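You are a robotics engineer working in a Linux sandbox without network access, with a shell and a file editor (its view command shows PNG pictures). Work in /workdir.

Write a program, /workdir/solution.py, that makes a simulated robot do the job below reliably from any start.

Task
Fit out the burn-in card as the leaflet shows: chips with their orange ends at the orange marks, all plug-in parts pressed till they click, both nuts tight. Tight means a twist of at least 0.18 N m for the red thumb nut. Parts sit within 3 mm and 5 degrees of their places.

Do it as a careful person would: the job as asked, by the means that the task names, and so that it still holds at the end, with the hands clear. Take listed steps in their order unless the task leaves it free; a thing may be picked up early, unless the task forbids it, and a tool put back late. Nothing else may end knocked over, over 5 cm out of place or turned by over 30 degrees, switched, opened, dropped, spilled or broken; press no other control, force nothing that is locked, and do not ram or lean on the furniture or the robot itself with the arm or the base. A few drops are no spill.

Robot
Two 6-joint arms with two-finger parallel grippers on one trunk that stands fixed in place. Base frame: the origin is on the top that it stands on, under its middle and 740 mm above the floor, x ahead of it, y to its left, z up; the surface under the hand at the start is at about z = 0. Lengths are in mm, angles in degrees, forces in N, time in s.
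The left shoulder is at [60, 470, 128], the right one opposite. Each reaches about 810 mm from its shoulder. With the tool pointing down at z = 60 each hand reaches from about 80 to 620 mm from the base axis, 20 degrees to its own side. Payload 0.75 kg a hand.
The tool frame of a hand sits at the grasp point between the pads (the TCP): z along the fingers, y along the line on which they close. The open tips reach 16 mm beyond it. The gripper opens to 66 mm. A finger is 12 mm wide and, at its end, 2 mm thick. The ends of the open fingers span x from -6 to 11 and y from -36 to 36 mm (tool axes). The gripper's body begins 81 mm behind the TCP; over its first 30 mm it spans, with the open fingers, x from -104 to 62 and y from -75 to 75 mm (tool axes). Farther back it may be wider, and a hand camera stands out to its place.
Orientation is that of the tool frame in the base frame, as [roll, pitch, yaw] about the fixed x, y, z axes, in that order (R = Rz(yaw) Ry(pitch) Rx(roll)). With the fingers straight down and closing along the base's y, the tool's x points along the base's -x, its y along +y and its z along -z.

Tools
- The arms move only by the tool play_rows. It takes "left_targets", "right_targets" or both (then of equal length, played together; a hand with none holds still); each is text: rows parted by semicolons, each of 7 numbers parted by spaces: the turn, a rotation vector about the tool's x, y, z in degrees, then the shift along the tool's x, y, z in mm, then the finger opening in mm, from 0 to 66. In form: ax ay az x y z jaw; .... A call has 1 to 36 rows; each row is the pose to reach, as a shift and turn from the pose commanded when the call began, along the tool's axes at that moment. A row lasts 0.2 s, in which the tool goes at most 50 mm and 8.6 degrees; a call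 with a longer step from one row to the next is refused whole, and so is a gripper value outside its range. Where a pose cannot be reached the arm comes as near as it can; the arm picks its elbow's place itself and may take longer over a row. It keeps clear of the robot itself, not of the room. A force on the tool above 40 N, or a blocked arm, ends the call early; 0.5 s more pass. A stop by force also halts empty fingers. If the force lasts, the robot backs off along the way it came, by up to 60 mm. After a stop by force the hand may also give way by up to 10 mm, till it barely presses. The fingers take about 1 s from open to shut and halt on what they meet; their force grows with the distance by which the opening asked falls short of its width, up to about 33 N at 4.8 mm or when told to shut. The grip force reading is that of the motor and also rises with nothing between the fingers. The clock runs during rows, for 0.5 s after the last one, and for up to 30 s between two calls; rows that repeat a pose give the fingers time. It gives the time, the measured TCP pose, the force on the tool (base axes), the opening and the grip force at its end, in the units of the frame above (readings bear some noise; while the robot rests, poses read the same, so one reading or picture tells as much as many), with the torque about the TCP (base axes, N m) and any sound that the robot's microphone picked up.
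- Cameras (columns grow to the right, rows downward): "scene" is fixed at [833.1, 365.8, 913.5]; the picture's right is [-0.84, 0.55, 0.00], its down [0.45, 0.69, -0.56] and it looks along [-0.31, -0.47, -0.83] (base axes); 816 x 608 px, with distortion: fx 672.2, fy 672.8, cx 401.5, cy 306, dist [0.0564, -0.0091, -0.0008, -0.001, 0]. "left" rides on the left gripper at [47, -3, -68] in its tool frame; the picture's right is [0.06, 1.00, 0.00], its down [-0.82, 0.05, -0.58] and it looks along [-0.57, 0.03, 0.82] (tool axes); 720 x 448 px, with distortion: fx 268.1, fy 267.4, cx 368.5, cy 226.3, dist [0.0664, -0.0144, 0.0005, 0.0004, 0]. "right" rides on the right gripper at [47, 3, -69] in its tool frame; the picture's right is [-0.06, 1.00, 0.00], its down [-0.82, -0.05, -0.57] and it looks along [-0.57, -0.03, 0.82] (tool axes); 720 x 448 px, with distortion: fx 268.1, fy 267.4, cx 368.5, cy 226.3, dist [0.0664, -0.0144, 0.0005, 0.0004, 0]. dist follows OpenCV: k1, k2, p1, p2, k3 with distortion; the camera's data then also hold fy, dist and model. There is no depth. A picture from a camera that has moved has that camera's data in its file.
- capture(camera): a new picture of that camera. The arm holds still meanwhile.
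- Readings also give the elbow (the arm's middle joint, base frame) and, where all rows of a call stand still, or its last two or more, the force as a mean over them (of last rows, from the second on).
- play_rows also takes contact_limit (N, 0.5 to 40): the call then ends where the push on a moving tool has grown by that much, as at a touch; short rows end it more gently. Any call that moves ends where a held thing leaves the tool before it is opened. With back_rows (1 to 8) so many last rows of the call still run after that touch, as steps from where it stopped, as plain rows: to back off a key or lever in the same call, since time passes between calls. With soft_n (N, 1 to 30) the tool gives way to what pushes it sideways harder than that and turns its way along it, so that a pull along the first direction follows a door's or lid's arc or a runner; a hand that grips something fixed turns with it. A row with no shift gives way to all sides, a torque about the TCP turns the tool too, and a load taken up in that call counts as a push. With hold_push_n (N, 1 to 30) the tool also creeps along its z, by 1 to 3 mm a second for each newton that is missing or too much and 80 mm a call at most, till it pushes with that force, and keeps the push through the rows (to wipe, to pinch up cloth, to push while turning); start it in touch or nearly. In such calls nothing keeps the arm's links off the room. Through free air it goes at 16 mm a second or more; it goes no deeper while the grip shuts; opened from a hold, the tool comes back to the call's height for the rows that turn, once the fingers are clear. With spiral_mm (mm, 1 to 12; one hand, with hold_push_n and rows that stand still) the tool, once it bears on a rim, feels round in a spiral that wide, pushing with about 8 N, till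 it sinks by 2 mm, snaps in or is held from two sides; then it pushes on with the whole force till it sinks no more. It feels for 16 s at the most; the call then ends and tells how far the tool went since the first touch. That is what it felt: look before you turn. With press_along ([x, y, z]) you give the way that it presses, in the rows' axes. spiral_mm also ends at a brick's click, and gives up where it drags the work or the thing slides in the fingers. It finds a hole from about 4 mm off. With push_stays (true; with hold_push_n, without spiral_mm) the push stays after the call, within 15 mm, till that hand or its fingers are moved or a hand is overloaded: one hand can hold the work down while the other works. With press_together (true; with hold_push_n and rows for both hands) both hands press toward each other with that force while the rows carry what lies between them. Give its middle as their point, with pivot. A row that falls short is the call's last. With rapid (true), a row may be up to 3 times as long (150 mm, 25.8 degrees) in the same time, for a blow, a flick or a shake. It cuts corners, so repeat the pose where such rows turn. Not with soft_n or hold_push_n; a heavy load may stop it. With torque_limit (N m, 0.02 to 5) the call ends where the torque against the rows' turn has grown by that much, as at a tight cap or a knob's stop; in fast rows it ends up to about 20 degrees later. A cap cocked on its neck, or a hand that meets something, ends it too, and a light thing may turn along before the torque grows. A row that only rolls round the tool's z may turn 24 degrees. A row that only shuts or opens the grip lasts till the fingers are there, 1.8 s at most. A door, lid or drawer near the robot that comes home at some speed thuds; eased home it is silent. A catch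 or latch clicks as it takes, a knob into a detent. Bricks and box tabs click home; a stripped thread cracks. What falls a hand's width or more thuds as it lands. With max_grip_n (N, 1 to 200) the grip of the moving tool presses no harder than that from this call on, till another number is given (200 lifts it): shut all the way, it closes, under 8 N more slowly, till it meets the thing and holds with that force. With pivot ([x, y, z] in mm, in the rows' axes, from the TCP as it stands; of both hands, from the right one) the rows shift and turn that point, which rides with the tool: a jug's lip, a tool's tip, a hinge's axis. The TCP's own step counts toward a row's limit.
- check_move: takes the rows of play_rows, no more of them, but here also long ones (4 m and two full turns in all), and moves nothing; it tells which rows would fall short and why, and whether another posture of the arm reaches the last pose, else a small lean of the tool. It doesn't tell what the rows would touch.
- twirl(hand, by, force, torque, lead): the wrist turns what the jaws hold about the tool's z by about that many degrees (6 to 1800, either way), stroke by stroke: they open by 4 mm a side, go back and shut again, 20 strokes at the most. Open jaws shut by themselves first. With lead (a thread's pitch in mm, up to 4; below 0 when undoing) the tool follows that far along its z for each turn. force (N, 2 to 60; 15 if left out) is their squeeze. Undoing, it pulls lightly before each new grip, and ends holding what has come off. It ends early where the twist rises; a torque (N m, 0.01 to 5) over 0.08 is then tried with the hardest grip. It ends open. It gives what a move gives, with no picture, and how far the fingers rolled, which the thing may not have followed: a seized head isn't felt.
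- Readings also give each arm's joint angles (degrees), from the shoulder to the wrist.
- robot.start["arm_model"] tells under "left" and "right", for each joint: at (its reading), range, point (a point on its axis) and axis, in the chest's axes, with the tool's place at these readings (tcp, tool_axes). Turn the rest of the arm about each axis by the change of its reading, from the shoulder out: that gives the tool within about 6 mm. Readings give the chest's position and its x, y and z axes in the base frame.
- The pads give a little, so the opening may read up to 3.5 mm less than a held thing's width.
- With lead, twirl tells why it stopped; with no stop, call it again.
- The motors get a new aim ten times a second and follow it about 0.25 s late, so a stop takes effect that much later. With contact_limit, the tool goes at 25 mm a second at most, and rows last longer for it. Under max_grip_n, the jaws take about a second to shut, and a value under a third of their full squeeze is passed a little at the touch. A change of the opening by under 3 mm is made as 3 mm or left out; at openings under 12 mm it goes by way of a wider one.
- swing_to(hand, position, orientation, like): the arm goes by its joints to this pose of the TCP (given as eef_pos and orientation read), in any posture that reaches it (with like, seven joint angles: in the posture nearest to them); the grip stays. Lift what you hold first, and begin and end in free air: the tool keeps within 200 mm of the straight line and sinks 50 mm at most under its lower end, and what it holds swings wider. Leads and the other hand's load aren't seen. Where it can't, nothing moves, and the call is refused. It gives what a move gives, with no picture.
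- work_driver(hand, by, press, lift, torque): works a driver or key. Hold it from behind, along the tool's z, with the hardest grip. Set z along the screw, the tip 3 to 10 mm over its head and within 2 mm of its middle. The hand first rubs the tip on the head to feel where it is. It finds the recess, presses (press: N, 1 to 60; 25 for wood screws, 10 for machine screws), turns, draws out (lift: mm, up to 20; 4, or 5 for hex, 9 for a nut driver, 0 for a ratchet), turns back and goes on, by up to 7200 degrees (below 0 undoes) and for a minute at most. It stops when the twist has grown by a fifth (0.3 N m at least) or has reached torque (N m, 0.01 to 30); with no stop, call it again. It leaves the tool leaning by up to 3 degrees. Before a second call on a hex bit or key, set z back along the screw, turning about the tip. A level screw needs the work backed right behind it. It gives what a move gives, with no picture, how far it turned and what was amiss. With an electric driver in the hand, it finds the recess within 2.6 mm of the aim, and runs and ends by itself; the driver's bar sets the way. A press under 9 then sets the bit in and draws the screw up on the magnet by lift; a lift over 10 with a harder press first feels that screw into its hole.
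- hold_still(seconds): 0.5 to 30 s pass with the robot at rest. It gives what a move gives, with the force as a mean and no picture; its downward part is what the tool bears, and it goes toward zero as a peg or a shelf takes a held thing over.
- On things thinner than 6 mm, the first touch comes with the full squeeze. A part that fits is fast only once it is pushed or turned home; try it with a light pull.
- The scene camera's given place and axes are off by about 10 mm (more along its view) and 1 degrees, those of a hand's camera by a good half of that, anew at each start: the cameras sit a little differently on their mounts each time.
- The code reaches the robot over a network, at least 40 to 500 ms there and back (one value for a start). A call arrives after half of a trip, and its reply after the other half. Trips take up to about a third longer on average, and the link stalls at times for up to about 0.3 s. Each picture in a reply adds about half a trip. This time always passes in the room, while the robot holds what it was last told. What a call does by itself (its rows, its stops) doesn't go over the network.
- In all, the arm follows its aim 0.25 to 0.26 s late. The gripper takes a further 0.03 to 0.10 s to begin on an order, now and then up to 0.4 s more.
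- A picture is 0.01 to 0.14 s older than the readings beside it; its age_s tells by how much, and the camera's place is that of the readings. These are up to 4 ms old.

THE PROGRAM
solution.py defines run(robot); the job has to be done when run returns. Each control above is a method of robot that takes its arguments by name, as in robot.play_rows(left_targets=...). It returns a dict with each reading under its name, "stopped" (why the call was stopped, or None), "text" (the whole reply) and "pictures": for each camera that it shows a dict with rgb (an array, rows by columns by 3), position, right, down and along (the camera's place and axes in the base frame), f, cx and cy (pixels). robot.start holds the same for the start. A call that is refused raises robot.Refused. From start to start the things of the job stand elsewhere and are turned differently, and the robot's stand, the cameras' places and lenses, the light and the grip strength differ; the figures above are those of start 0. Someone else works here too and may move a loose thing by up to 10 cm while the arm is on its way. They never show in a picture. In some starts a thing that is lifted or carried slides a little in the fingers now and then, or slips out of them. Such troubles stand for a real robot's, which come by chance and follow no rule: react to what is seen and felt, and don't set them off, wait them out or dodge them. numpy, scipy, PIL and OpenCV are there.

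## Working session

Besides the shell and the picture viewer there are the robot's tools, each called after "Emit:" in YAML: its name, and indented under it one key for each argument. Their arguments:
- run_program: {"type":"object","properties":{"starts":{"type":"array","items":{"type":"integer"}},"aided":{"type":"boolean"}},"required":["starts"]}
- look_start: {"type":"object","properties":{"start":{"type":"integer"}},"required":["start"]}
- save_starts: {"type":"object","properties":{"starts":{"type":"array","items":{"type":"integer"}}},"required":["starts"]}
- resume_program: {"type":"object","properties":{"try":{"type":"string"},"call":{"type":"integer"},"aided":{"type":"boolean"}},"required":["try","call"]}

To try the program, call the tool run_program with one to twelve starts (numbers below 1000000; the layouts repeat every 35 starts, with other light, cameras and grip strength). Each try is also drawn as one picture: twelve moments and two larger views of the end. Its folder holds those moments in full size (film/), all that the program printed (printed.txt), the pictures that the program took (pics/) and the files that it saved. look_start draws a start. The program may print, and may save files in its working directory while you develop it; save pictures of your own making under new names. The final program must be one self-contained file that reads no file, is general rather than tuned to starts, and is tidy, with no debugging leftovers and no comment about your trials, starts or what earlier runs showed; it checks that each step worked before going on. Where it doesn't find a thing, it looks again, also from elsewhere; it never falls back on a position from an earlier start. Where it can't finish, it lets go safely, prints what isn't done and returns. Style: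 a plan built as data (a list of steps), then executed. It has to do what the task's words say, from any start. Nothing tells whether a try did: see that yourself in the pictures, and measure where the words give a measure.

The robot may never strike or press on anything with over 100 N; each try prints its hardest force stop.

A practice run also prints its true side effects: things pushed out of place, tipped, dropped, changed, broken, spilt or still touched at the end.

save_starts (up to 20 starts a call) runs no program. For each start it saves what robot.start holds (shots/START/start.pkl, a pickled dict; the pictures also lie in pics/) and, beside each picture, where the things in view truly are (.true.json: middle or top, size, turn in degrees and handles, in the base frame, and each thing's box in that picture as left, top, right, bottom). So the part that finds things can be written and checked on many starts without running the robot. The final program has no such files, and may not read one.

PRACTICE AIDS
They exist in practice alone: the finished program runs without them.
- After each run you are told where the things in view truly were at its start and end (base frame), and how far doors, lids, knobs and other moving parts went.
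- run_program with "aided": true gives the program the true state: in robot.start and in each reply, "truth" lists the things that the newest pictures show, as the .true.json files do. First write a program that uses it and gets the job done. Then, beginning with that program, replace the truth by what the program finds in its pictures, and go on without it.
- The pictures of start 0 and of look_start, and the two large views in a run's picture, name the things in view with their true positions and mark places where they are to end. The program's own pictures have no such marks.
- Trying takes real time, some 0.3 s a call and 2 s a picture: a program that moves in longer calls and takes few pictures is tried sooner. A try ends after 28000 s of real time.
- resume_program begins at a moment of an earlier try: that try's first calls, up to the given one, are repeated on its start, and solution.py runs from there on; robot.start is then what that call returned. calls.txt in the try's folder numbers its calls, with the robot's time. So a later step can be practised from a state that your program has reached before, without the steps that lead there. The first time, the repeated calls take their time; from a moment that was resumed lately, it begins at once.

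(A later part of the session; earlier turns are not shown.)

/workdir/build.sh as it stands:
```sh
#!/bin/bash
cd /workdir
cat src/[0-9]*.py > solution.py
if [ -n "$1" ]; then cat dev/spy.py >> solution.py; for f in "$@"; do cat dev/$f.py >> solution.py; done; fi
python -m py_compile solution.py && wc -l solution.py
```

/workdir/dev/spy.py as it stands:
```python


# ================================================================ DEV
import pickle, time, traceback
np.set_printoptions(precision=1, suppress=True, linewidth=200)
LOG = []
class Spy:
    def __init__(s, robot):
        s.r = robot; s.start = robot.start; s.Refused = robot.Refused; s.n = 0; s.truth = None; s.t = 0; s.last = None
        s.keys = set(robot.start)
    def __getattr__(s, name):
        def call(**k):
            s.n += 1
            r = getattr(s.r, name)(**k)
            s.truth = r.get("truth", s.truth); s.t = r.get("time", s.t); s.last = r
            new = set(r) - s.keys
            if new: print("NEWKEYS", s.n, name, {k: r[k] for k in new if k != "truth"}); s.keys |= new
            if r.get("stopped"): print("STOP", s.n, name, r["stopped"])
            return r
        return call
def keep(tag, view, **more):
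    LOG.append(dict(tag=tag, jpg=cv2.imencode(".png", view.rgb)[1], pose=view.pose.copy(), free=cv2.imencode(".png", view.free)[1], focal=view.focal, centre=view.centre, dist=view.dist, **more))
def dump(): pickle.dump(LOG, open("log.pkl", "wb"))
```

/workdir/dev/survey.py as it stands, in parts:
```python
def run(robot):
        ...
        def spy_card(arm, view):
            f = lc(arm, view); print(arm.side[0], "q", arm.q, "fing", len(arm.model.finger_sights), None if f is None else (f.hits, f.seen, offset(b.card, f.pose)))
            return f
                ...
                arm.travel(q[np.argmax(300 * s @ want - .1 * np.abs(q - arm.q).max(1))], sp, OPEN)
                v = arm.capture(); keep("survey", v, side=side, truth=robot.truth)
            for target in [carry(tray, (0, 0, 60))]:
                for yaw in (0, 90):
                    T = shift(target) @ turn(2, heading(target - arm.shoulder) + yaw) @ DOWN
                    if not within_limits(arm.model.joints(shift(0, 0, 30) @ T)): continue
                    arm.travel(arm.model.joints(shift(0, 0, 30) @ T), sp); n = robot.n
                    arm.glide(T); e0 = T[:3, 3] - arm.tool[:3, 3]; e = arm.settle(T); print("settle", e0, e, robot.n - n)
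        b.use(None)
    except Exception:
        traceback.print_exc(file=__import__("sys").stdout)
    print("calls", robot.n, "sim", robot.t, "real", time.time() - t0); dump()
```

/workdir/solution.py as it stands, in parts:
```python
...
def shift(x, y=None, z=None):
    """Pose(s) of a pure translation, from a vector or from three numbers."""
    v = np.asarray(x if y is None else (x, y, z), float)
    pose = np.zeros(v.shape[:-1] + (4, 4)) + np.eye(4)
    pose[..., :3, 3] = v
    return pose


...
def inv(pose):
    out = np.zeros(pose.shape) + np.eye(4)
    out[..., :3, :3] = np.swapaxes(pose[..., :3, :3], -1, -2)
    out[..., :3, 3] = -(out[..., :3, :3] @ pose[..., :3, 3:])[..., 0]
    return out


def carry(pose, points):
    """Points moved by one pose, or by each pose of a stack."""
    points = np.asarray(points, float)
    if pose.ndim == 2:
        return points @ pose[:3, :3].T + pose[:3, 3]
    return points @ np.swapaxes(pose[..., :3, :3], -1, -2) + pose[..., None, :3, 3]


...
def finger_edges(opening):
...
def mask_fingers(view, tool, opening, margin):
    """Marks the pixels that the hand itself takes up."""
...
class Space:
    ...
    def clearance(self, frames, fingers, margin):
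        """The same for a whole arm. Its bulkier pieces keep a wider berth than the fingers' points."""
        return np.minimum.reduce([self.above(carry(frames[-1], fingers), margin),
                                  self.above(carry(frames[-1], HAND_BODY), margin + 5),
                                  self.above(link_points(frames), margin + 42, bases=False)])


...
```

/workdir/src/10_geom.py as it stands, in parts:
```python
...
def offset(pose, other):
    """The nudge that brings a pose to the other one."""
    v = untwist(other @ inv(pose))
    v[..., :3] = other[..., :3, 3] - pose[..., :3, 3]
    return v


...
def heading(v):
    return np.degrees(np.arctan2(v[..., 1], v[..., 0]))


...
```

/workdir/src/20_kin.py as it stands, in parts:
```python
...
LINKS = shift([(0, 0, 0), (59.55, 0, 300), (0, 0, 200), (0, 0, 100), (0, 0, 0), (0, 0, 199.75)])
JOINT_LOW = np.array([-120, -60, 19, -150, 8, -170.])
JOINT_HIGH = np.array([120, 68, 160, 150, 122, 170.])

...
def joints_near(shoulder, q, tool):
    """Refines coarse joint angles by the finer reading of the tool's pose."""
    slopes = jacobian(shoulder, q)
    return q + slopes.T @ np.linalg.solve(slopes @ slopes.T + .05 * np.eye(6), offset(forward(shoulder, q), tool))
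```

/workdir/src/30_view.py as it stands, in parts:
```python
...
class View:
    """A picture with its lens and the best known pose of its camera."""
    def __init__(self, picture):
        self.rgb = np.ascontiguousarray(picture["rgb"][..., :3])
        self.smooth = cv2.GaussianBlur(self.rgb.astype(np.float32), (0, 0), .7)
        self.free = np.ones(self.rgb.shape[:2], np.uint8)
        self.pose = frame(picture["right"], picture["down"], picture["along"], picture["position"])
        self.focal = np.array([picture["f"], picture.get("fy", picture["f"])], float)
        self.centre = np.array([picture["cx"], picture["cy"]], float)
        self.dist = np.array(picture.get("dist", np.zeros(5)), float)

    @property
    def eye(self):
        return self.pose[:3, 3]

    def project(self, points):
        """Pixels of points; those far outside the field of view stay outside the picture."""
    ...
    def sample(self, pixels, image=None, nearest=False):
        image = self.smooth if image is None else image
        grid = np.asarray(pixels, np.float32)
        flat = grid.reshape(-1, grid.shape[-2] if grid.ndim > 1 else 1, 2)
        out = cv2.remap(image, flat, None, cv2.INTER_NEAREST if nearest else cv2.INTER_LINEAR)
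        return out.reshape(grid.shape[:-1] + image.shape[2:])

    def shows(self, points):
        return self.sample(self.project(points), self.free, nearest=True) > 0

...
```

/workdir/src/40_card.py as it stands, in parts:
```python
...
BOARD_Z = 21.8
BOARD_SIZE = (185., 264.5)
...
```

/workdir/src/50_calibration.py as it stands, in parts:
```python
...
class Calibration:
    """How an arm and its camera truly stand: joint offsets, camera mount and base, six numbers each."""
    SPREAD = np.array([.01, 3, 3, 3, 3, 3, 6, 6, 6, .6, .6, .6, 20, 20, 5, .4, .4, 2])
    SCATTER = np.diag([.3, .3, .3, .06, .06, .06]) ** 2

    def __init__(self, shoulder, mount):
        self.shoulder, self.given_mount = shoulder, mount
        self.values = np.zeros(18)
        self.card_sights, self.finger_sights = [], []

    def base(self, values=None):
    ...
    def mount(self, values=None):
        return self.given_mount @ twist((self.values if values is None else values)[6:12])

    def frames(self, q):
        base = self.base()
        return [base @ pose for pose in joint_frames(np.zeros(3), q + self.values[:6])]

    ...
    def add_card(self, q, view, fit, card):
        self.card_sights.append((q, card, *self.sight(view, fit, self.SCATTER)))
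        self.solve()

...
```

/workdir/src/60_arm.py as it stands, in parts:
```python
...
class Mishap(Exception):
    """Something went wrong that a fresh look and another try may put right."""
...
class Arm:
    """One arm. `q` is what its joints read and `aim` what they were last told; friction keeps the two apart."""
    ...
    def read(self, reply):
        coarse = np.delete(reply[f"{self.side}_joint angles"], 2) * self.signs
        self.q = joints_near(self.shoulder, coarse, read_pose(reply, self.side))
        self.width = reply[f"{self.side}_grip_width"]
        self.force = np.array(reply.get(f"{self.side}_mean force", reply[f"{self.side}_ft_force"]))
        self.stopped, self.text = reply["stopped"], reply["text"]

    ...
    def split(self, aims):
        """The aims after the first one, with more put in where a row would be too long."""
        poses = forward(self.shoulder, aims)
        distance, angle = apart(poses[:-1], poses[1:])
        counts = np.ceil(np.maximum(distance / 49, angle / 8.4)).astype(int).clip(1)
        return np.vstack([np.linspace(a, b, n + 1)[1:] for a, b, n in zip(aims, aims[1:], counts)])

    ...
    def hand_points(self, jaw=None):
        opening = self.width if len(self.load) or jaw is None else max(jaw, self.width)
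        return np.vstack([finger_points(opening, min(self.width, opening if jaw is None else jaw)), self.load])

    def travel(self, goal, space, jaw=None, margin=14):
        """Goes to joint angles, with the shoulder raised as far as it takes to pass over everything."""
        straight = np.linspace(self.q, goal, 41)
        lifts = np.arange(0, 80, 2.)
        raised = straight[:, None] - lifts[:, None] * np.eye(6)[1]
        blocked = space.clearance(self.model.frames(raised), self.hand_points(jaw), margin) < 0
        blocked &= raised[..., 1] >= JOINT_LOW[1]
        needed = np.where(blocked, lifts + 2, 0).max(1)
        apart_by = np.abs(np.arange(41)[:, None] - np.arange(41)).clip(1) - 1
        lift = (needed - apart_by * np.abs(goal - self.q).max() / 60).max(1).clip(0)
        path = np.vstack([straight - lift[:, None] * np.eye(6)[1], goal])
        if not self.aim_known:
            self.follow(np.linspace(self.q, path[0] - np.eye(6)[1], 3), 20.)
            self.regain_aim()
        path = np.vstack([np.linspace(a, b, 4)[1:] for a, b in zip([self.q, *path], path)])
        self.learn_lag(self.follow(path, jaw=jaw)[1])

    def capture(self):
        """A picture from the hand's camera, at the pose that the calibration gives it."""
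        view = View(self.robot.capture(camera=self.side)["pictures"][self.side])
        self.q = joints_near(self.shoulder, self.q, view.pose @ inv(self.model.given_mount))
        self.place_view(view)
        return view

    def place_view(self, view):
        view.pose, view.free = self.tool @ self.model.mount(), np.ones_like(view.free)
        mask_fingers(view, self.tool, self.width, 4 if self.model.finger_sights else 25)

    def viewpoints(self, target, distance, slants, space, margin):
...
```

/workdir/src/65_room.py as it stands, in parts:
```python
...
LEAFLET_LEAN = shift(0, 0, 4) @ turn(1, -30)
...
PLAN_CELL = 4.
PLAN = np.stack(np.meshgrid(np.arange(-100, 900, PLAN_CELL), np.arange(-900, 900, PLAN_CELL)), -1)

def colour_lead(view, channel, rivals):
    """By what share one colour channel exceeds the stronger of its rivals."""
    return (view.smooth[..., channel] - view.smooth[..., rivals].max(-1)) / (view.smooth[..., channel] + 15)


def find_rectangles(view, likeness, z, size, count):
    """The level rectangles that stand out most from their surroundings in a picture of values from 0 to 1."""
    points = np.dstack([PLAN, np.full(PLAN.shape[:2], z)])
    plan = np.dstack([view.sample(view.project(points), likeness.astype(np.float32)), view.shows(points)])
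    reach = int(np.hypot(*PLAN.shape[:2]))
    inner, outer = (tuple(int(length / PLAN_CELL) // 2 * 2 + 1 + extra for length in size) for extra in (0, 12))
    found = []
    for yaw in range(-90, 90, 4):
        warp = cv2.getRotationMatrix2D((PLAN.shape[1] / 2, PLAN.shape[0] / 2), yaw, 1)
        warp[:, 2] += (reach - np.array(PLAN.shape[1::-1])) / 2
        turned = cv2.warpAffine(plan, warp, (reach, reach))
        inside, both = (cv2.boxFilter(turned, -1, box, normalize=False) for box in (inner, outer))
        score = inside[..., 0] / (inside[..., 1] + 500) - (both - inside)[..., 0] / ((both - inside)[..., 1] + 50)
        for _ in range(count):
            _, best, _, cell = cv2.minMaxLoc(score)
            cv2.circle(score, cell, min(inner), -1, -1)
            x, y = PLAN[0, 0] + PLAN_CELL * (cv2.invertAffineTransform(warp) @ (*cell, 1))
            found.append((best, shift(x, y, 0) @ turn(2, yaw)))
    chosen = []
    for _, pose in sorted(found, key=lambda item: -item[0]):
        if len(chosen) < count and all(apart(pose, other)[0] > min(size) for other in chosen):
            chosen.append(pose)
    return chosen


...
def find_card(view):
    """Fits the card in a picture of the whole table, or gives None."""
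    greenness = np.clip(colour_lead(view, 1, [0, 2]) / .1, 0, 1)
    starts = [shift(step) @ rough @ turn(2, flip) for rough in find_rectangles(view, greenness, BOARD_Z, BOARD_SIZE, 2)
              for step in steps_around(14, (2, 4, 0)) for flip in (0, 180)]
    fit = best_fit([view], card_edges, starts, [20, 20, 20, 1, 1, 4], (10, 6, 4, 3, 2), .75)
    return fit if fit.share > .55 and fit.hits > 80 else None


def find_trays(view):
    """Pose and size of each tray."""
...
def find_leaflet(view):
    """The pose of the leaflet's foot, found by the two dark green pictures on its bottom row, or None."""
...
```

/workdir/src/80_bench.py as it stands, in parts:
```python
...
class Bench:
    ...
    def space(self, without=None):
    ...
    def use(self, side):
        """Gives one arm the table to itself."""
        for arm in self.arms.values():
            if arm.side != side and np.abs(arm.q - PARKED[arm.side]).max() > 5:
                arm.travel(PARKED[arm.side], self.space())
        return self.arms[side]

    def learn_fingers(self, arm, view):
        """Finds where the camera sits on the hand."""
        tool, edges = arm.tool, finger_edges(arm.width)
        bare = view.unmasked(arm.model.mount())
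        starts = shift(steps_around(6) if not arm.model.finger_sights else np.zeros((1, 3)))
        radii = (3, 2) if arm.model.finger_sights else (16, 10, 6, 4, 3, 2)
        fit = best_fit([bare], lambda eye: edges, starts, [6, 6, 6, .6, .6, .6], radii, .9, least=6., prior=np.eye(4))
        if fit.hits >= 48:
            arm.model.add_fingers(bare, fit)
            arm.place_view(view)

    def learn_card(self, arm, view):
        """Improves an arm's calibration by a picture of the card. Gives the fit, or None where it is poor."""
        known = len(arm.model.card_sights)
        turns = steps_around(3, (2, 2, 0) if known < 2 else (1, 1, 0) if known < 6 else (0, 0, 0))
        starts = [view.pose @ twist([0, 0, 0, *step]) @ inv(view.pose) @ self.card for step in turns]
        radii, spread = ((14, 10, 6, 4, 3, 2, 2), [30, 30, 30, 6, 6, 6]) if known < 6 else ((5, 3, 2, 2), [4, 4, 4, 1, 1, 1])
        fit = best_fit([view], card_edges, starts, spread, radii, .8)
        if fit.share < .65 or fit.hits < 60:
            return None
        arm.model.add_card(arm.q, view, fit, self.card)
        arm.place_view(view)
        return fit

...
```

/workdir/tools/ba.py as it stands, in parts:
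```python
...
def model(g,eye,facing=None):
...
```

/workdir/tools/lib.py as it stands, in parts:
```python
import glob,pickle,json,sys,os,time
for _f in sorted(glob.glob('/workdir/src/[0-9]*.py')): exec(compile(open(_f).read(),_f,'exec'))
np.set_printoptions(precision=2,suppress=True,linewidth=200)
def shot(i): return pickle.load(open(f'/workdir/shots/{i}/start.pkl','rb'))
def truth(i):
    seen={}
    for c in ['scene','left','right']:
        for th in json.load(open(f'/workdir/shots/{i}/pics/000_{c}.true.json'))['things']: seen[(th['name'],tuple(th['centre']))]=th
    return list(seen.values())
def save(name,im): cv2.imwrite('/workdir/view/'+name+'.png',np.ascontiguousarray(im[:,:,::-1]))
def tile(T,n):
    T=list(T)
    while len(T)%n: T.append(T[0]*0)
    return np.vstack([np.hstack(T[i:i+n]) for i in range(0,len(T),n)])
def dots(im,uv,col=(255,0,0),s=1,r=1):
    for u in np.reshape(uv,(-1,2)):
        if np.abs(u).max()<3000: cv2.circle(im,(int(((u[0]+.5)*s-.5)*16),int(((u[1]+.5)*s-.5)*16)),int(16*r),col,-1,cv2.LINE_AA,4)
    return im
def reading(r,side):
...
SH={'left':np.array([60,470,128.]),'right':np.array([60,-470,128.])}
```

View /workdir/runs/008_start0/film.png

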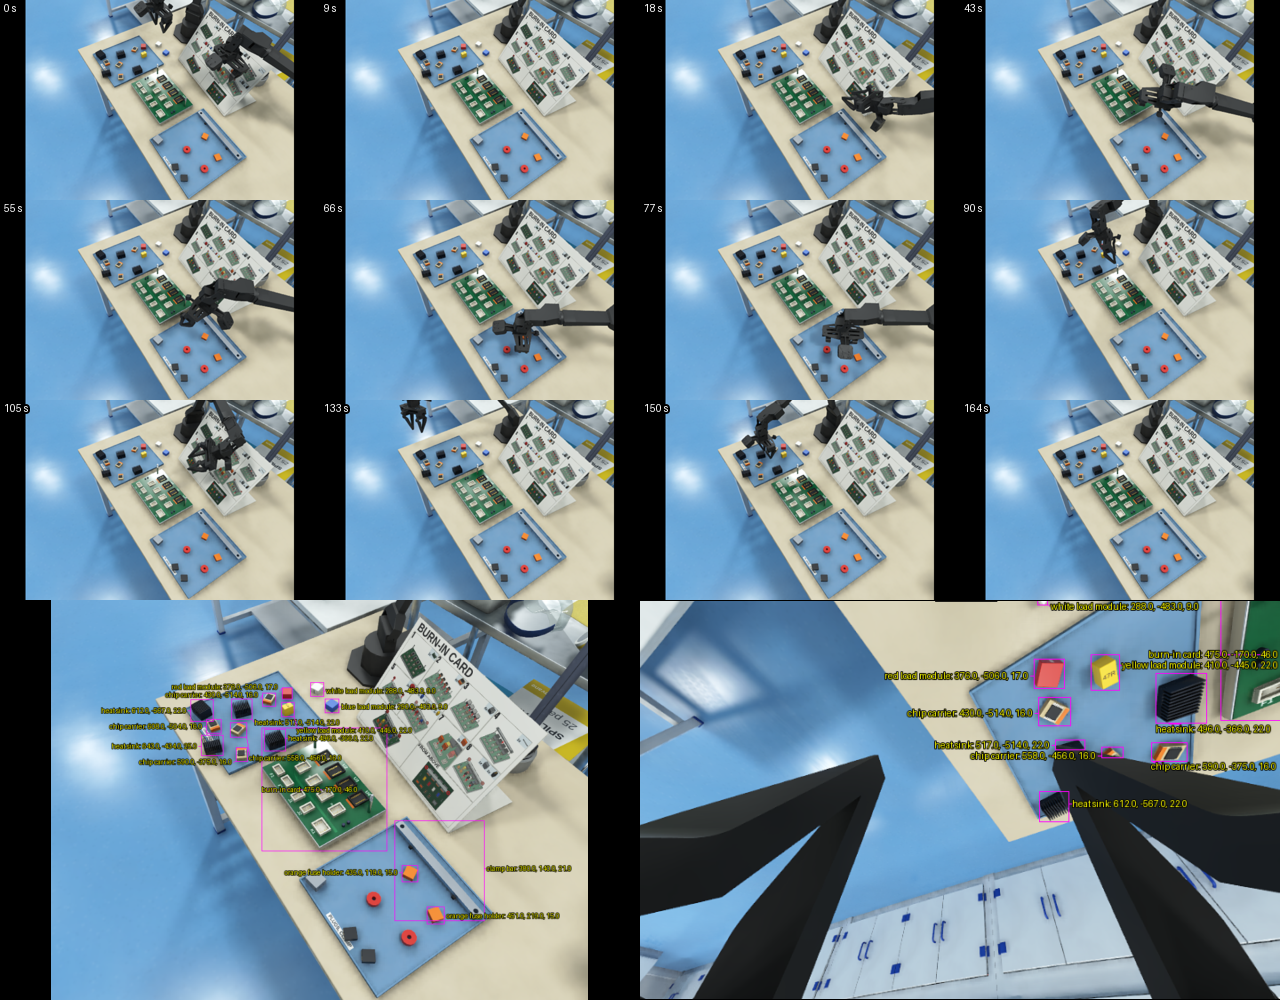

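```bash
cd /workdir/tools; cat > t2.py <<'E'
from lib import *
for th in (.1,.05,.03):
  o=[]
  for i in range(35):
    s=shot(i); v=View(s['pictures']['scene']); c=[t for t in truth(i) if t['name']=='burn-in card'][0]['centre']
    v.smooth*= (np.median(v.smooth.reshape(-1,3),0).mean()/np.median(v.smooth.reshape(-1,3),0))**0
    R=find_rectangles(v,np.clip(colour_lead(v,1,[0,2])/th,0,1),BOARD_Z,BOARD_SIZE,2)
    d=np.r_[R[0][:2,3]-c[:2],heading(R[0][:3,0])]
    if np.abs(d[:2]).max()>30 or abs(d[2])>4: o.append((i,d.round()))
  print(th,o)
E
python t2.py; cd ..; python - <<'E'
p='/workdir/dev/spy.py'; s=open(p).read()
s=s.replace('''def keep(''','''CALLS = []
_play = Arm.play
def spy_play(self, aims, jaw=None, **o):
    q0 = self.q.copy(); r = _play(self, aims, jaw, **o)
    extra = [l for l in self.text.split("\\n") if not l.startswith(("left", "right", "time", "chest", "truth"))]
    CALLS.append(dict(n=self.robot.n, side=self.side, q0=q0, q=self.q.copy(), aims=np.array(aims), force=self.force, width=self.width, extra=extra))
    if extra and any(extra): print("TEXT", self.robot.n, extra)
    return r
Arm.play = spy_play
def keep(''').replace('pickle.dump(LOG, open("log.pkl", "wb"))','pickle.dump(LOG, open("log.pkl", "wb")); pickle.dump(CALLS, open("calls.pkl", "wb"))').replace('if k != "truth"}); s.keys','if k != "truth"}) if not any("allow" in k or k=="taken" for k in new) else 0; s.keys')
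open(p,'w').write(s)
p='/workdir/dev/survey.py'; s=open(p).read()
s=s.replace("        b.use(None)\n","").replace('''print(arm.side[0], "q", arm.q, "fing", len(arm.model.finger_sights), None if f is None else (f.hits, f.seen, offset(b.card, f.pose)))''','''(print("card fit failed", arm.q) if f is None else 0); keep("card", view, side=arm.side, q=arm.q, fit=f and (f.pose, f.information), mount=arm.model.given_mount)''')
open(p,'w').write(s)
E
./build.sh survey
```

```text
0.1 [(1, array([-600., -881.,  -10.])), (2, array([-482., -764.,    2.])), (3, array([-497., -805.,  -38.])), (6, array([-535., -728.,  -90.])), (10, array([-592., -860.,  -22.])), (16, array([-571., -790.,  -90.])), (18, array([-569., -887.,  -10.])), (19, array([  5., -43.,   2.])), (22, array([-12.,  30.,   2.])), (23, array([-26.,  36.,   2.])), (27, array([-492., -818.,   -2.])), (28, array([-483., -753.,    2.])), (29, array([31., 10.,  2.])), (31, array([-564., -812.,   -6.]))]
0.05 [(1, array([-600., -881.,  -10.])), (2, array([-478., -760.,    2.])), (6, array([-531., -728.,  -90.])), (10, array([-592., -860.,  -22.])), (16, array([-571., -790.,  -90.])), (18, array([-565., -888.,  -10.])), (19, array([  5., -43.,   2.])), (22, array([-12.,  30.,   2.])), (23, array([-26.,  32.,   2.])), (27, array([-527., -776.,  -90.])), (29, array([31., 10.,  2.])), (31, array([-564., -812.,   -6.]))]
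0.03 [(1, array([-600., -881.,  -10.])), (2, array([-474., -760.,    2.])), (6, array([-488., -767.,    2.])), (10, array([-587., -850.,  -26.])), (16, array([-571., -790.,  -90.])), (18, array([-565., -888.,  -10.])), (19, array([  5., -43.,   2.])), (21, array([-571.,  141.,   -2.])), (22, array([-12.,  30.,   2.])), (23, array([-26.,  32.,   2.])), (27, array([-527., -776.,  -90.])), (29, array([31., 10.,  2.])), (31, array([-564., -812.,   -6.]))]
997 solution.py
```

Emit:
run_program:
  starts: [4,6,9,19]
  aided: true

```text
start 4: the program ran to its end; ended at 137 s after 84 calls; force stops 0; side effects: none; picture: runs/009_start4/film.png
truly, at the start (base frame, mm): burn-in card middle [475.0, -70.0, 46.0], turned 90.0 degrees; heat sink middle [460.0, -523.0, 21.0], turned -166.0 degrees; heat sink middle [376.0, -495.0, 24.0], turned -2.0 degrees; heat sink middle [658.0, -380.0, 22.0], turned -59.0 degrees; heat sink middle [578.0, -278.0, 22.0], turned 44.0 degrees; clamp bar middle [380.0, 240.0, 21.0], turned 90.0 degrees; chip carrier middle [573.0, -457.0, 16.0], turned -28.0 degrees; chip carrier middle [580.0, -407.0, 16.0], turned 90.0 degrees; chip carrier middle [440.0, -323.0, 16.0], turned 65.0 degrees; chip carrier middle [495.0, -402.0, 16.0], turned 140.0 degrees; yellow load module middle [397.0, -372.0, 17.0], turned -87.0 degrees; red load module middle [329.0, -284.0, 9.0], turned -85.0 degrees; white load module middle [203.0, -354.0, 9.0], turned 67.0 degrees; blue load module middle [410.0, -405.0, 22.0], turned 90.0 degrees; orange fuse holder middle [449.0, 228.0, 15.0], turned -114.0 degrees; orange fuse holder middle [473.0, 363.0, 15.0], turned -85.0 degrees
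truly, at the end (base frame, mm): burn-in card middle [475.0, -70.0, 46.0], turned 90.0 degrees; heat sink middle [460.0, -523.0, 21.0], turned -166.0 degrees; heat sink middle [376.0, -495.0, 24.0], turned -2.0 degrees; heat sink middle [658.0, -380.0, 22.0], turned -59.0 degrees; heat sink middle [578.0, -278.0, 22.0], turned 44.0 degrees; clamp bar middle [380.0, 240.0, 21.0], turned 90.0 degrees; chip carrier middle [573.0, -457.0, 16.0], turned -28.0 degrees; chip carrier middle [580.0, -407.0, 16.0], turned 90.0 degrees; chip carrier middle [440.0, -323.0, 16.0], turned 65.0 degrees; chip carrier middle [495.0, -402.0, 16.0], turned 140.0 degrees; yellow load module middle [397.0, -372.0, 17.0], turned -87.0 degrees; red load module middle [329.0, -284.0, 9.0], turned -85.0 degrees; white load module middle [203.0, -354.0, 9.0], turned 67.0 degrees; blue load module middle [410.0, -405.0, 22.0], turned 90.0 degrees; orange fuse holder middle [449.0, 228.0, 15.0], turned -114.0 degrees; orange fuse holder middle [473.0, 363.0, 15.0], turned -85.0 degrees
card [458.7 -92.2   0. ] leaflet [ 272.2 -109.3    0. ] 2
left [  0.    0.1  -0.5   0.1   0.6   0.8  -0.4   1.7   5.2  -0.3   0.7  -0.3 -20.8 -25.5  -5.2  -0.3   0.    0.4] lag [-0.1 -1.7 -1.7 -0.5 -0.3 -0.   0.2 -0.1  0.2  0.6  0.7  0.6] 48.5 53.42489051818848
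settle [-1.1 -1.6 -0.1] [ 1.1  0.3 -0.3] 6
settle [-0.2 -0.9 -0.1] [ 0.1  0.6 -0.6] 3
right [  0.   -0.1   0.3  -1.4  -2.1  -2.   -4.3   1.9   9.7  -0.5   0.3  -0.2 -20.3 -23.3   1.6  -0.2   0.1   0.6] lag [-0.1 -1.4 -0.6 -0.5  0.1 -0.2  0.1 -0.5 -0.6  0.4  0.2  0.2] 109.3 117.9600477218628
settle [ 0.8  0.9 -0.6] [ 0.2  0.1 -0.2] 6
settle [-0.6  0.4 -0.3] [ 0.5 -0.1 -0. ] 2
calls 84 sim 136.9 real 145.6685757637024

start 6: the program ran to its end; ended at 154 s after 66 calls; force stops 0; side effects: none; picture: runs/009_start6/film.png
truly, at the start (base frame, mm): burn-in card middle [475.0, -120.0, 46.0], turned 90.0 degrees; heat sink middle [522.0, -551.0, 25.0], turned 21.0 degrees; heat sink middle [504.0, -390.0, 22.0], turned 52.0 degrees; heat sink middle [657.0, -370.0, 21.0], turned 91.0 degrees; heat sink middle [495.0, -326.0, 22.0], turned 90.0 degrees; clamp bar middle [392.0, 212.0, 21.0], turned 89.0 degrees; chip carrier middle [594.0, -464.0, 16.0], turned -37.0 degrees; chip carrier middle [498.0, -453.0, 16.0], turned 46.0 degrees; chip carrier middle [628.0, -529.0, 17.0], turned 19.0 degrees; chip carrier middle [576.0, -356.0, 16.0], turned 26.0 degrees; yellow load module middle [379.0, -402.0, 17.0], turned 61.0 degrees; red load module middle [405.0, -482.0, 17.0], turned 118.0 degrees; white load module middle [396.0, -354.0, 17.0], turned 43.0 degrees; blue load module middle [247.0, -392.0, 9.0], turned -7.0 degrees; orange fuse holder middle [552.0, 308.0, 15.0], turned 154.0 degrees; orange fuse holder middle [574.0, 126.0, 15.0], turned -111.0 degrees
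truly, at the end (base frame, mm): burn-in card middle [475.0, -120.0, 46.0], turned 90.0 degrees; heat sink middle [525.0, -553.0, 25.0], turned 20.0 degrees; heat sink middle [510.0, -392.0, 22.0], turned 51.0 degrees; heat sink middle [664.0, -373.0, 21.0], turned 89.0 degrees; heat sink middle [502.0, -328.0, 22.0], turned 89.0 degrees; clamp bar middle [392.0, 212.0, 21.0], turned 89.0 degrees; chip carrier middle [599.0, -467.0, 16.0], turned -38.0 degrees; chip carrier middle [503.0, -455.0, 16.0], turned 45.0 degrees; chip carrier middle [631.0, -533.0, 17.0], turned 18.0 degrees; chip carrier middle [582.0, -359.0, 16.0], turned 25.0 degrees; yellow load module middle [385.0, -402.0, 17.0], turned 90.0 degrees; red load module middle [409.0, -482.0, 17.0], turned 119.0 degrees; white load module middle [403.0, -354.0, 17.0], turned 63.0 degrees; blue load module middle [247.0, -392.0, 9.0], turned -7.0 degrees; orange fuse holder middle [552.0, 308.0, 15.0], turned 154.0 degrees; orange fuse holder middle [574.0, 126.0, 15.0], turned -111.0 degrees
card [ 472.2 -115.4    0. ] leaflet [303.7 -76.4   0. ] 2
left [ -0.    0.4  -0.2   3.7   0.3   0.4  -4.8   3.4 -11.3   0.3   0.2   0.1  -4.6  -2.4  -3.7   0.   -0.5  -0.8] lag [-0.1 -1.7 -0.7 -0.5 -0.   0.1  0.1 -0.6 -0.3  0.3  0.2  0.2] 58.0 62.093693017959595
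settle [ 0.5  0.3 -0.2] [ 0.5  0.3 -0.2] 1
settle [-0.4  0.2  1. ] [-0.3  0.2  1. ] 1
right [ -0.    1.   -0.1   3.2   0.8  -0.6   0.4  -0.7 -10.8  -0.4  -0.1  -0.2   1.8  -0.7  -1.3   0.5  -0.8  -0.6] lag [-0.2 -1.5 -1.7 -0.3  0.1  0.1  0.2  0.1 -0.3  0.4  0.6  0.2] 126.0 130.13633632659912
NEWKEYS 62 play_rows {'the right upper arm leant on something, up to 7 N': ''}
TEXT 62 ['the right upper arm leant on something, up to 7 N']
NEWKEYS 64 play_rows {'the right upper arm leant on something, up to 21 N': ''}
TEXT 64 ['the right upper arm leant on something, up to 21 N']
Traceback (most recent call last):
  File "solution.py", line 987, in run
    arm.travel(q[np.argmax(300 * s @ want - .1 * np.abs(q - arm.q).max(1))], sp, OPEN)
    ~~~~~~~~~~^^^^^^^^^^^^^^^^^^^^^^^^^^^^^^^^^^^^^^^^^^^^^^^^^^^^^^^^^^^^^^^^^^^^^^^^
  File "solution.py", line 687, in travel
    self.learn_lag(self.follow(path, jaw=jaw)[1])
                   ~~~~~~~~~~~^^^^^^^^^^^^^^^
  File "solution.py", line 623, in follow
    raise Mishap(f"the {self.side} arm did not get where it was sent")
<run_path>.Mishap: the right arm did not get where it was sent
calls 66 sim 153.5 real 155.31955790519714

start 9: the program ran to its end; ended at 150 s after 75 calls; force stops 0; side effects: none; picture: runs/009_start9/film.png
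truly, at the start (base frame, mm): burn-in card middle [475.0, -120.0, 46.0], turned 90.0 degrees; heat sink middle [479.0, -501.0, 22.0], turned -120.0 degrees; heat sink middle [418.0, -548.0, 24.0], turned 0.0 degrees; heat sink middle [486.0, -416.0, 22.0], turned -175.0 degrees; heat sink middle [424.0, -350.0, 22.0], turned -86.0 degrees; clamp bar middle [360.0, 230.0, 21.0], turned 90.0 degrees; chip carrier middle [368.0, -531.0, 16.0], turned -120.0 degrees; chip carrier middle [492.0, -352.0, 16.0], turned 142.0 degrees; chip carrier middle [565.0, -402.0, 16.0], turned 57.0 degrees; chip carrier middle [626.0, -317.0, 16.0], turned -174.0 degrees; yellow load module middle [363.0, -480.0, 17.0], turned -25.0 degrees; red load module middle [220.0, -445.0, 9.0], turned 14.0 degrees; white load module middle [371.0, -336.0, 17.0], turned -179.0 degrees; blue load module middle [297.0, -392.0, 9.0], turned -81.0 degrees; orange fuse holder middle [601.0, 110.0, 15.0], turned 4.0 degrees; orange fuse holder middle [598.0, 148.0, 15.0], turned 63.0 degrees
truly, at the end (base frame, mm): burn-in card middle [475.0, -120.0, 46.0], turned 90.0 degrees; heat sink middle [479.0, -501.0, 22.0], turned -120.0 degrees; heat sink middle [418.0, -548.0, 24.0], turned 0.0 degrees; heat sink middle [486.0, -416.0, 22.0], turned -175.0 degrees; heat sink middle [424.0, -350.0, 22.0], turned -86.0 degrees; clamp bar middle [360.0, 230.0, 21.0], turned 90.0 degrees; chip carrier middle [368.0, -531.0, 16.0], turned -120.0 degrees; chip carrier middle [492.0, -352.0, 16.0], turned 142.0 degrees; chip carrier middle [565.0, -402.0, 16.0], turned 57.0 degrees; chip carrier middle [626.0, -317.0, 16.0], turned -174.0 degrees; yellow load module middle [363.0, -480.0, 17.0],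 turned -25.0 degrees; red load module middle [220.0, -445.0, 9.0], turned 14.0 degrees; white load module middle [371.0, -336.0, 17.0], turned -179.0 degrees; blue load module middle [297.0, -392.0, 9.0], turned -81.0 degrees; orange fuse holder middle [601.0, 110.0, 15.0], turned 4.0 degrees; orange fuse holder middle [598.0, 148.0, 15.0], turned 63.0 degrees
card [ 472.6 -104.     0. ] leaflet [ 263.7 -136.7    0. ] 2
left [-0.  -0.   0.1  0.4  0.1  2.3 -5.9 -4.9 -0.2  0.7 -0.3 -0.3  6.2 20.4 -2.3 -0.1 -0.2 -0.9] lag [-0.  -1.6 -1.6 -0.4 -0.3 -0.1  0.  -0.2 -0.   0.2  0.5  0.2] 50.4 54.46333837509155
settle [-0.2  0.6 -0.5] [-0.2  0.6 -0.5] 1
settle [ 0.3 -0.5  0.5] [ 0.3 -0.5  0.4] 1
right [-0.   0.5  0.2  4.6 -0.3 -1.5 -2.3 -1.9  6.6  0.3  0.4 -0.3 -6.2 16.7 -1.5  0.4 -0.6 -2.1] lag [-0.1 -1.6 -0.8 -0.2 -0.2 -0.1  0.1 -0.4  0.1  0.5  0.1  0.5] 121.6 125.35961842536926
settle [-1.   1.5 -0.6] [0.2 0.4 0.1] 2
settle [-1.6  1.8 -1.5] [ 0.5 -0.   0.5] 4
calls 75 sim 149.5 real 151.41965103149414

start 19: the program ran to its end; ended at 141 s after 82 calls; force stops 0; side effects: none; picture: runs/009_start19/film.png
truly, at the start (base frame, mm): burn-in card middle [425.0, -20.0, 46.0], turned 90.0 degrees; heat sink middle [338.0, -475.0, 21.0], turned 162.0 degrees; heat sink middle [600.0, -452.0, 21.0], turned 65.0 degrees; heat sink middle [410.0, -360.0, 22.0], turned -87.0 degrees; heat sink middle [472.0, -201.0, 24.0], turned 152.0 degrees; clamp bar middle [330.0, 290.0, 21.0], turned 90.0 degrees; chip carrier middle [498.0, -359.0, 16.0], turned 92.0 degrees; chip carrier middle [557.0, -354.0, 16.0], turned -55.0 degrees; chip carrier middle [439.0, -437.0, 16.0], turned -173.0 degrees; chip carrier middle [560.0, -254.0, 16.0], turned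 42.0 degrees; yellow load module middle [264.0, -335.0, 9.0], turned -138.0 degrees; red load module middle [359.0, -378.0, 17.0], turned -38.0 degrees; white load module middle [351.0, -305.0, 17.0], turned -102.0 degrees; blue load module middle [198.0, -294.0, 9.0], turned 89.0 degrees; orange fuse holder middle [603.0, 469.0, 7.0], turned -159.0 degrees; orange fuse holder middle [381.0, 219.0, 15.0], turned -9.0 degrees
truly, at the end (base frame, mm): burn-in card middle [425.0, -20.0, 46.0], turned 90.0 degrees; heat sink middle [338.0, -475.0, 21.0], turned 162.0 degrees; heat sink middle [600.0, -452.0, 21.0], turned 65.0 degrees; heat sink middle [410.0, -360.0, 22.0], turned -87.0 degrees; heat sink middle [472.0, -201.0, 24.0], turned 152.0 degrees; clamp bar middle [330.0, 290.0, 21.0], turned 90.0 degrees; chip carrier middle [498.0, -359.0, 16.0], turned 92.0 degrees; chip carrier middle [557.0, -354.0, 16.0], turned -55.0 degrees; chip carrier middle [439.0, -437.0, 16.0], turned -173.0 degrees; chip carrier middle [560.0, -254.0, 16.0], turned 42.0 degrees; yellow load module middle [264.0, -335.0, 9.0], turned -138.0 degrees; red load module middle [359.0, -378.0, 17.0], turned -38.0 degrees; white load module middle [351.0, -305.0, 17.0], turned -102.0 degrees; blue load module middle [198.0, -294.0, 9.0], turned 89.0 degrees; orange fuse holder middle [603.0, 469.0, 7.0], turned -159.0 degrees; orange fuse holder middle [381.0, 219.0, 15.0], turned -9.0 degrees
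card [428.2 -62.5   0. ] leaflet [275.6 -66.1   0. ] 2
card fit failed [-43.   41.8  35.4 -21.6  93.  -73.5]
left [  0.    0.6  -0.   -4.2  -0.1   1.5  -0.6   0.7   8.8  -0.7   0.4  -0.3  -6.9 -46.1  -2.1  -0.2  -0.8   2.4] lag [-0.1 -1.3 -0.7 -0.5 -0.1 -0.4  0.  -0.4 -0.2  0.5  0.1 -0. ] 48.8 56.131744623184204
settle [ 0.9  1.1 -0.1] [-0.2 -0.1 -0.1] 2
settle [-0.9  0.  -0.7] [ 0.1 -0.6  0.6] 2
card fit failed [30.8 31.9 52.7 23.2 98.5 41.6]
right [  0.    0.4  -0.3  -6.   -0.7   1.7  -1.3  -1.8   3.9  -0.4  -0.3   0.3   8.3 -43.4   1.3  -0.9  -0.2   2.6] lag [-0.  -1.2 -1.  -0.1 -0.6 -0.2  0.1 -0.2  0.2  0.6  0.1  0.1] 116.2 125.62545776367188
settle [ 0.3 -0.1  0.6] [ 0.3 -0.   0.6] 1
settle [-0.1 -1.7 -0.5] [-0.4  0.7 -1.8] 6
calls 82 sim 141.2 real 149.99452304840088
```

```bash
cd /workdir/tools; cat > t2.py <<'E'
from lib import *
C=pickle.load(open('/workdir/runs/009_start6/calls.pkl','rb'))
for c in C[-9:]: print(c['n'],len(c['aims']),'aim',c['aims'][-1],'q',c['q'],'minq3',c['aims'][:,2].min().round(1),'q2',c['aims'][:,1].min().round(1),c['extra'])
print(C[-3]['aims'])
E
python t2.py | head -50; python - <<'E'
import cv2,glob,numpy as np
F=sorted(glob.glob('/workdir/runs/009_start6/film/*')); print(F)
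cv2.imwrite('/workdir/view/a.png',np.hstack([cv2.resize(cv2.imread(f),(612,456)) for f in F[9:12]]))
E
```

```text
50 17 aim [  10.8   -12.32  113.32   30.04   51.51 -137.39] q [  11.03  -11.31  114.43   29.54   51.3  -137.66] minq3 113.3 q2 -12.3 []
52 10 aim [  15.96   51.03   24.34   27.19  109.43 -141.3 ] q [  15.74   50.65   26.82   27.03  108.45 -141.57] minq3 24.3 q2 -8.3 []
54 6 aim [  30.13   16.04   61.09    2.43   85.2  -147.32] q [  29.9    17.94   60.82    2.78   85.62 -147.35] minq3 30.9 q2 16.0 []
56 8 aim [ 56.44  13.24  83.19 -34.63  72.91 -85.65] q [ 56.32  14.7   83.81 -34.28  72.44 -85.72] minq3 62.9 q2 13.2 []
58 30 aim [ -86.57   43.82   29.34  -27.01   99.17 -143.69] q [ -86.75   45.12   28.46  -27.     99.86 -143.87] minq3 29.3 q2 15.1 []
60 10 aim [-79.29  -6.58 109.31 -37.66  69.26 -77.38] q [-79.4   -5.53 109.27 -37.25  69.48 -77.51] minq3 32.5 q2 -6.6 []
62 21 aim [-112.93   -3.41  101.79  -19.82   59.88  -94.61] q [-113.14   -3.14  102.47  -19.63   59.8   -94.62] minq3 101.8 q2 -62.8 ['the right upper arm leant on something, up to 7 N']
64 36 aim [-108.83   35.01   42.43  -12.72   83.22 -149.24] q [-108.68   35.39   42.67  -12.77   83.61 -149.1 ] minq3 42.4 q2 -64.0 ['the right upper arm leant on something, up to 21 N']
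66 5 aim [ -97.77   49.     23.56  -16.22   73.02 -157.83] q [ -97.64   51.7    20.08  -16.04   75.34 -158.12] minq3 23.6 q2 36.7 []
[[ -79.29  -10.45  109.31  -37.66   69.26  -77.38]
 [ -79.29  -17.47  109.31  -37.66   69.26  -77.38]
 [ -79.29  -24.5   109.31  -37.66   69.26  -77.38]
 [ -79.29  -31.52  109.31  -37.66   69.26  -77.38]
 [ -79.29  -38.55  109.31  -37.66   69.26  -77.38]
 [ -79.29  -45.57  109.31  -37.66   69.26  -77.38]
 [ -79.29  -52.59  109.31  -37.66   69.26  -77.38]
 [ -87.15  -57.13  107.12  -33.11   67.11  -81.42]
 [ -94.79  -61.55  105.54  -29.18   64.97  -85.33]
 [-103.66  -62.8   103.7   -24.6    62.48  -89.86]
 [-112.93  -61.08  101.79  -19.82   59.88  -94.61]
 [-112.93  -55.01  101.79  -19.82   59.88  -94.61]
 [-112.93  -48.94  101.79  -19.82   59.88  -94.61]
 [-112.93  -42.87  101.79  -19.82   59.88  -94.61]
 [-112.93  -36.8   101.79  -19.82   59.88  -94.61]
 [-112.93  -30.73  101.79  -19.82   59.88  -94.61]
 [-112.93  -24.66  101.79  -19.82   59.88  -94.61]
 [-112.93  -18.59  101.79  -19.82   59.88  -94.61]
 [-112.93  -12.52  101.79  -19.82   59.88  -94.61]
 [-112.93   -6.44  101.79  -19.82   59.88  -94.61]
 [-112.93   -3.41  101.79  -19.82   59.88  -94.61]]
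['/workdir/runs/009_start6/film/00_0s.png', '/workdir/runs/009_start6/film/01_9s.png', '/workdir/runs/009_start6/film/02_19s.png', '/workdir/runs/009_start6/film/03_34s.png', '/workdir/runs/009_start6/film/04_52s.png', '/workdir/runs/009_start6/film/05_67s.png', '/workdir/runs/009_start6/film/06_78s.png', '/workdir/runs/009_start6/film/07_88s.png', '/workdir/runs/009_start6/film/08_106s.png', '/workdir/runs/009_start6/film/09_120s.png', '/workdir/runs/009_start6/film/10_142s.png', '/workdir/runs/009_start6/film/11_154s.png']
```

View /workdir/view/a.png

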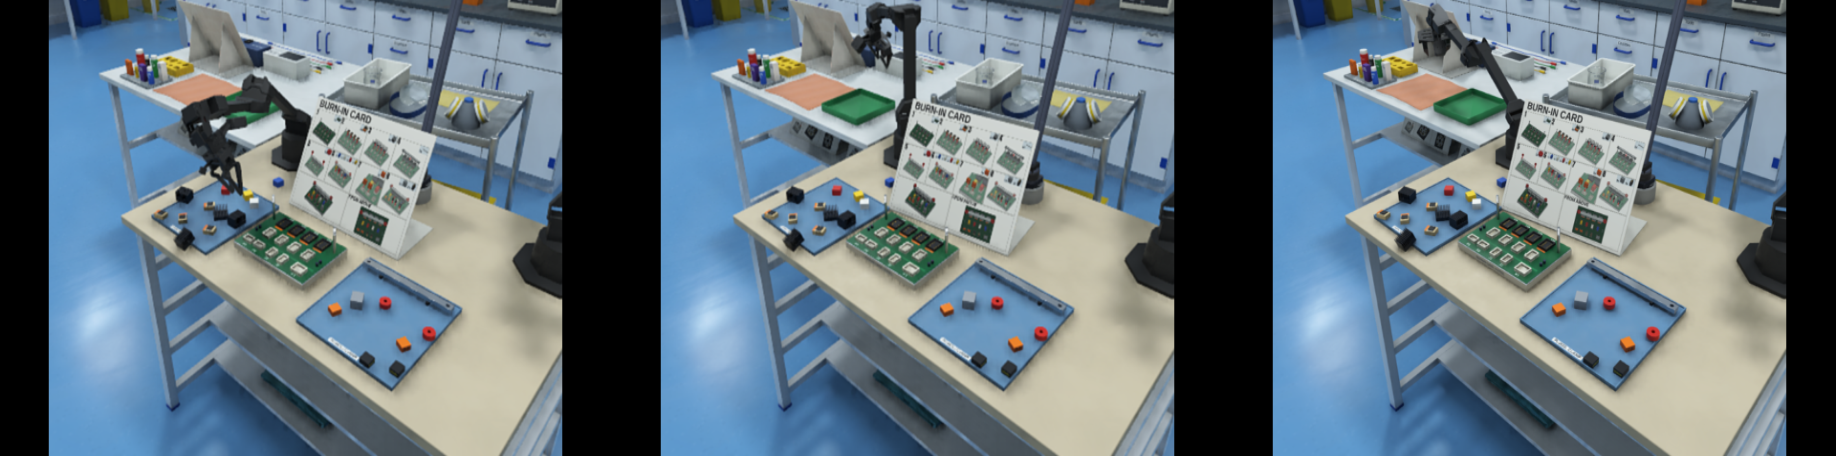

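```bash
cd /workdir
python - <<'E'
def sub(f,*pairs):
    p='/workdir/src/'+f; s=open(p).read()
    for a,b in pairs:
        assert a in s,(f,a); s=s.replace(a,b)
    open(p,'w').write(s)
sub('20_kin.py',("[-120, -60, 19, -150, 8, -170.]","[-100, -40, 19, -150, 8, -170.]"),("[120, 68,","[100, 68,"))
sub('60_arm.py',('''        blocked = space.clearance(self.model.frames(raised), self.hand_points(jaw), margin) < 0
        blocked &= raised[..., 1] >= JOINT_LOW[1]
        needed = np.where(blocked, lifts + 2, 0).max(1)
''','''        free = space.clearance(self.model.frames(raised), self.hand_points(jaw), margin) > 0
        free &= (raised[..., 1] >= JOINT_LOW[1]) | (lifts == 0)
        if not free.any(1).all():
            raise Mishap(f"there is no clear way for the {self.side} arm")
        needed = lifts[free.argmax(1)]
'''),
('''        path = np.vstack([straight - lift[:, None] * np.eye(6)[1], goal])
''','''        lift = np.minimum(lift, np.where(free, lifts, 0).max(1))
        path = np.vstack([straight - lift[:, None] * np.eye(6)[1], goal])
'''),
('''        view = View(self.robot.capture(camera=self.side)["pictures"][self.side])
        self.q = joints_near(self.shoulder, self.q, view.pose @ inv(self.model.given_mount))
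        self.place_view(view)
        return view

    def place_view(self, view):
        view.pose, view.free = self.tool @ self.model.mount(), np.ones_like(view.free)
        mask_fingers(view, self.tool, self.width, 4 if self.model.finger_sights else 25)
''','''        return self.view_from(self.robot.capture(camera=self.side))

    def view_from(self, reply):
        view = View(reply["pictures"][self.side])
        self.q = joints_near(self.shoulder, self.q, view.pose @ inv(self.model.given_mount))
        view.q, view.opening = self.q, self.width
        self.place_view(view)
        return view

    def place_view(self, view):
        tool = self.model.tool(view.q)
        view.pose, view.free = tool @ self.model.mount(), np.ones_like(view.free)
        mask_fingers(view, tool, view.opening, 4 if self.model.finger_sights else 25)
'''))
sub('30_view.py',('''np.zeros(5)), float)
''','''np.zeros(5)), float)
        self.q = self.opening = None  # of the arm that carries the camera
'''))
sub('65_room.py',("np.arange(-100, 900, PLAN_CELL), np.arange(-900, 900, PLAN_CELL)","np.arange(150, 850, PLAN_CELL), np.arange(-800, 800, PLAN_CELL)"),
('''        score = inside[..., 0] / (inside[..., 1] + 500) - (both - inside)[..., 0] / ((both - inside)[..., 1] + 50)
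''','''        around = both - inside
        score = inside[..., 0] / np.prod(inner) - (around[..., 0] + 50) / (around[..., 1] + 100)
'''),
('''    plan = np.dstack([view.sample(view.project(points), likeness.astype(np.float32)), view.shows(points)])
''','''    plan = np.dstack([view.sample(view.project(points), likeness), view.shows(points)]).astype(np.float32)
'''),("colour_lead(view, 1, [0, 2]) / .1,","colour_lead(view, 1, [0, 2]) / .06,"))
sub('80_bench.py',("tool, edges = arm.tool, finger_edges(arm.width)","edges = finger_edges(view.opening)"),("arm.model.add_card(arm.q,","arm.model.add_card(view.q,"),
("(2, 2, 0) if known < 2","(3, 3, 0) if known < 2"))
sub('50_calibration.py',("20, 20, 5, .4, .4, 2]","25, 25, 5, .5, .5, 2]"))
E
cd tools; python t.py 2>/dev/null | sed 's/np.float64//g; s/\.0//g' | cut -c1-110 | awk 'NR%3==0 || /no/'
cat >> lib.py <<'E'
def logview(d):
    v=View(dict(rgb=cv2.imdecode(d['jpg'],1),right=X,down=Y,along=Z,position=X,f=d['focal'][0],fy=d['focal'][1],cx=d['centre'][0],cy=d['centre'][1],dist=d['dist'])); v.pose=d['pose'].copy(); v.free=cv2.imdecode(d['free'],0); return v
def log(run): return pickle.load(open(f'/workdir/runs/{run}/log.pkl','rb'))
E
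cat > t2.py <<'E'
from lib import *
def chroma(c): c=np.array(c,float)+3; return np.array([np.log(c[0]/c[1]),np.log(c[2]/c[1]),np.log(c[1])])
R={}
for i in range(35):
    s=shot(i); v=View(s['pictures']['scene']); c=[t for t in truth(i) if t['name']=='burn-in card'][0]['centre']
    f=find_card(v); C=shift(c[0],c[1],0); v.pose=C@inv(f.pose)@v.pose; L=find_leaflet(v); tr=find_trays(v)
    g=np.array(list(itertools.product(np.arange(-100,101,20),np.arange(-100,101,20),[8])))
    col=lambda P:np.median(v.sample(v.project(P)),0)
    tray=col(np.vstack([carry(t[0],g) for t in tr])); table=col(carry(C,[(x,y,0) for x in (130,150,170) for y in range(-100,100,20)]))
    white=col(carry(L@LEAFLET_LEAN,[(0,y,z) for y in (-185,-25,25,175) for z in (20,65)]))
    if i%4==0: print(i,tray.round(),table.round(),white.round())
    R.setdefault('tray-table',[]).append(chroma(tray)-chroma(table)); R.setdefault('leaf-table',[]).append(chroma(white)-chroma(table)); R.setdefault('table',[]).append(chroma(table))
    for t in truth(i):
        if 'card' in t['name'] or t['tilt'] not in(0,90): continue
        R.setdefault(t['name'],[]).append(chroma(v.sample(v.project(np.array([[*t['centre'][:2],t['foot_top_z'][1]]],float)))[0])-chroma(table))
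for k,a in R.items(): print('%-20s'%k,len(a),np.percentile(a,5,axis=0),np.median(a,0),np.percentile(a,95,axis=0))
E
python t2.py
```

```text
2 268 [23.  9. -0.] [271.  37.   2.] [(272, (303), (275), 0), (282, (303), (281), -3)] 0.3 0.2 0.3
5 308 [10. 30.  0.] [ 1.  1. -0.] [(272, (299), (271), 0), (282, (299), (278), 1)] 0.3 0.2 0.3
8 300 [  5. -11.   0.] [ 1.  0. -0.] [(282, (300), (277), 1), (282, (300), (280), 0)] 0.3 0.2 0.3
10 no card
11 293 [ 7.  7. -0.] [ 3. -2.  0.] [(272, (300), (269), 0), (282, (300), (285), -1)] 0.3 0.2 0.3
14 295 [15. -1. -1.] [ 302. -100.    4.] [(272, (299), (270), 1), (282, (299), (284), 0)] 0.3 0.2 0.3
17 295 [ 9. -1.  0.] [272.  14.  -2.] [(272, (299), (273), -1), (282, (299), (278), 0)] 0.3 0.2 0.3
18 no card
20 293 [11. -8. -0.] [ 4. -3.  0.] [(272, (300), (269), 0), (282, (301), (285), -5)] 0.2 0.2 0.2
23 294 [-17.  24.   1.] [ 279. -116.   -4.] [(272, (300), (269), 0), (282, (300), (284), -2)] 0.3 0.2 0.3
26 304 [-15.   2.  -1.] [10. -3. -3.] [(272, (301), (268), 0), (282, (301), (285), 3)] 0.3 0.2 0.3
29 309 [27.  2.  0.] [271. -74.   4.] [(272, (299), (273), 0), (282, (299), (279), 0)] 0.2 0.4 0.3
32 310 [-7. -1. -1.] [ 1. -1. -0.] [(272, (303), (275), 0), (272, (303), (279), -6)] 0.2 0.2 0.3
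0 [113. 151. 185.] [210. 204. 182.] [170. 172. 168.]
4 [111. 146. 180.] [213. 201. 178.] [190. 187. 181.]
8 [108. 153. 190.] [212. 214. 191.] [186. 197. 192.]Traceback (most recent call last):
  File "/workdir/tools/t2.py", line 6, in <module>
    f=find_card(v); C=shift(c[0],c[1],0); v.pose=C@inv(f.pose)@v.pose; L=find_leaflet(v); tr=find_trays(v)
                                                       ^^^^^^
AttributeError: 'NoneType' object has no attribute 'pose'
```

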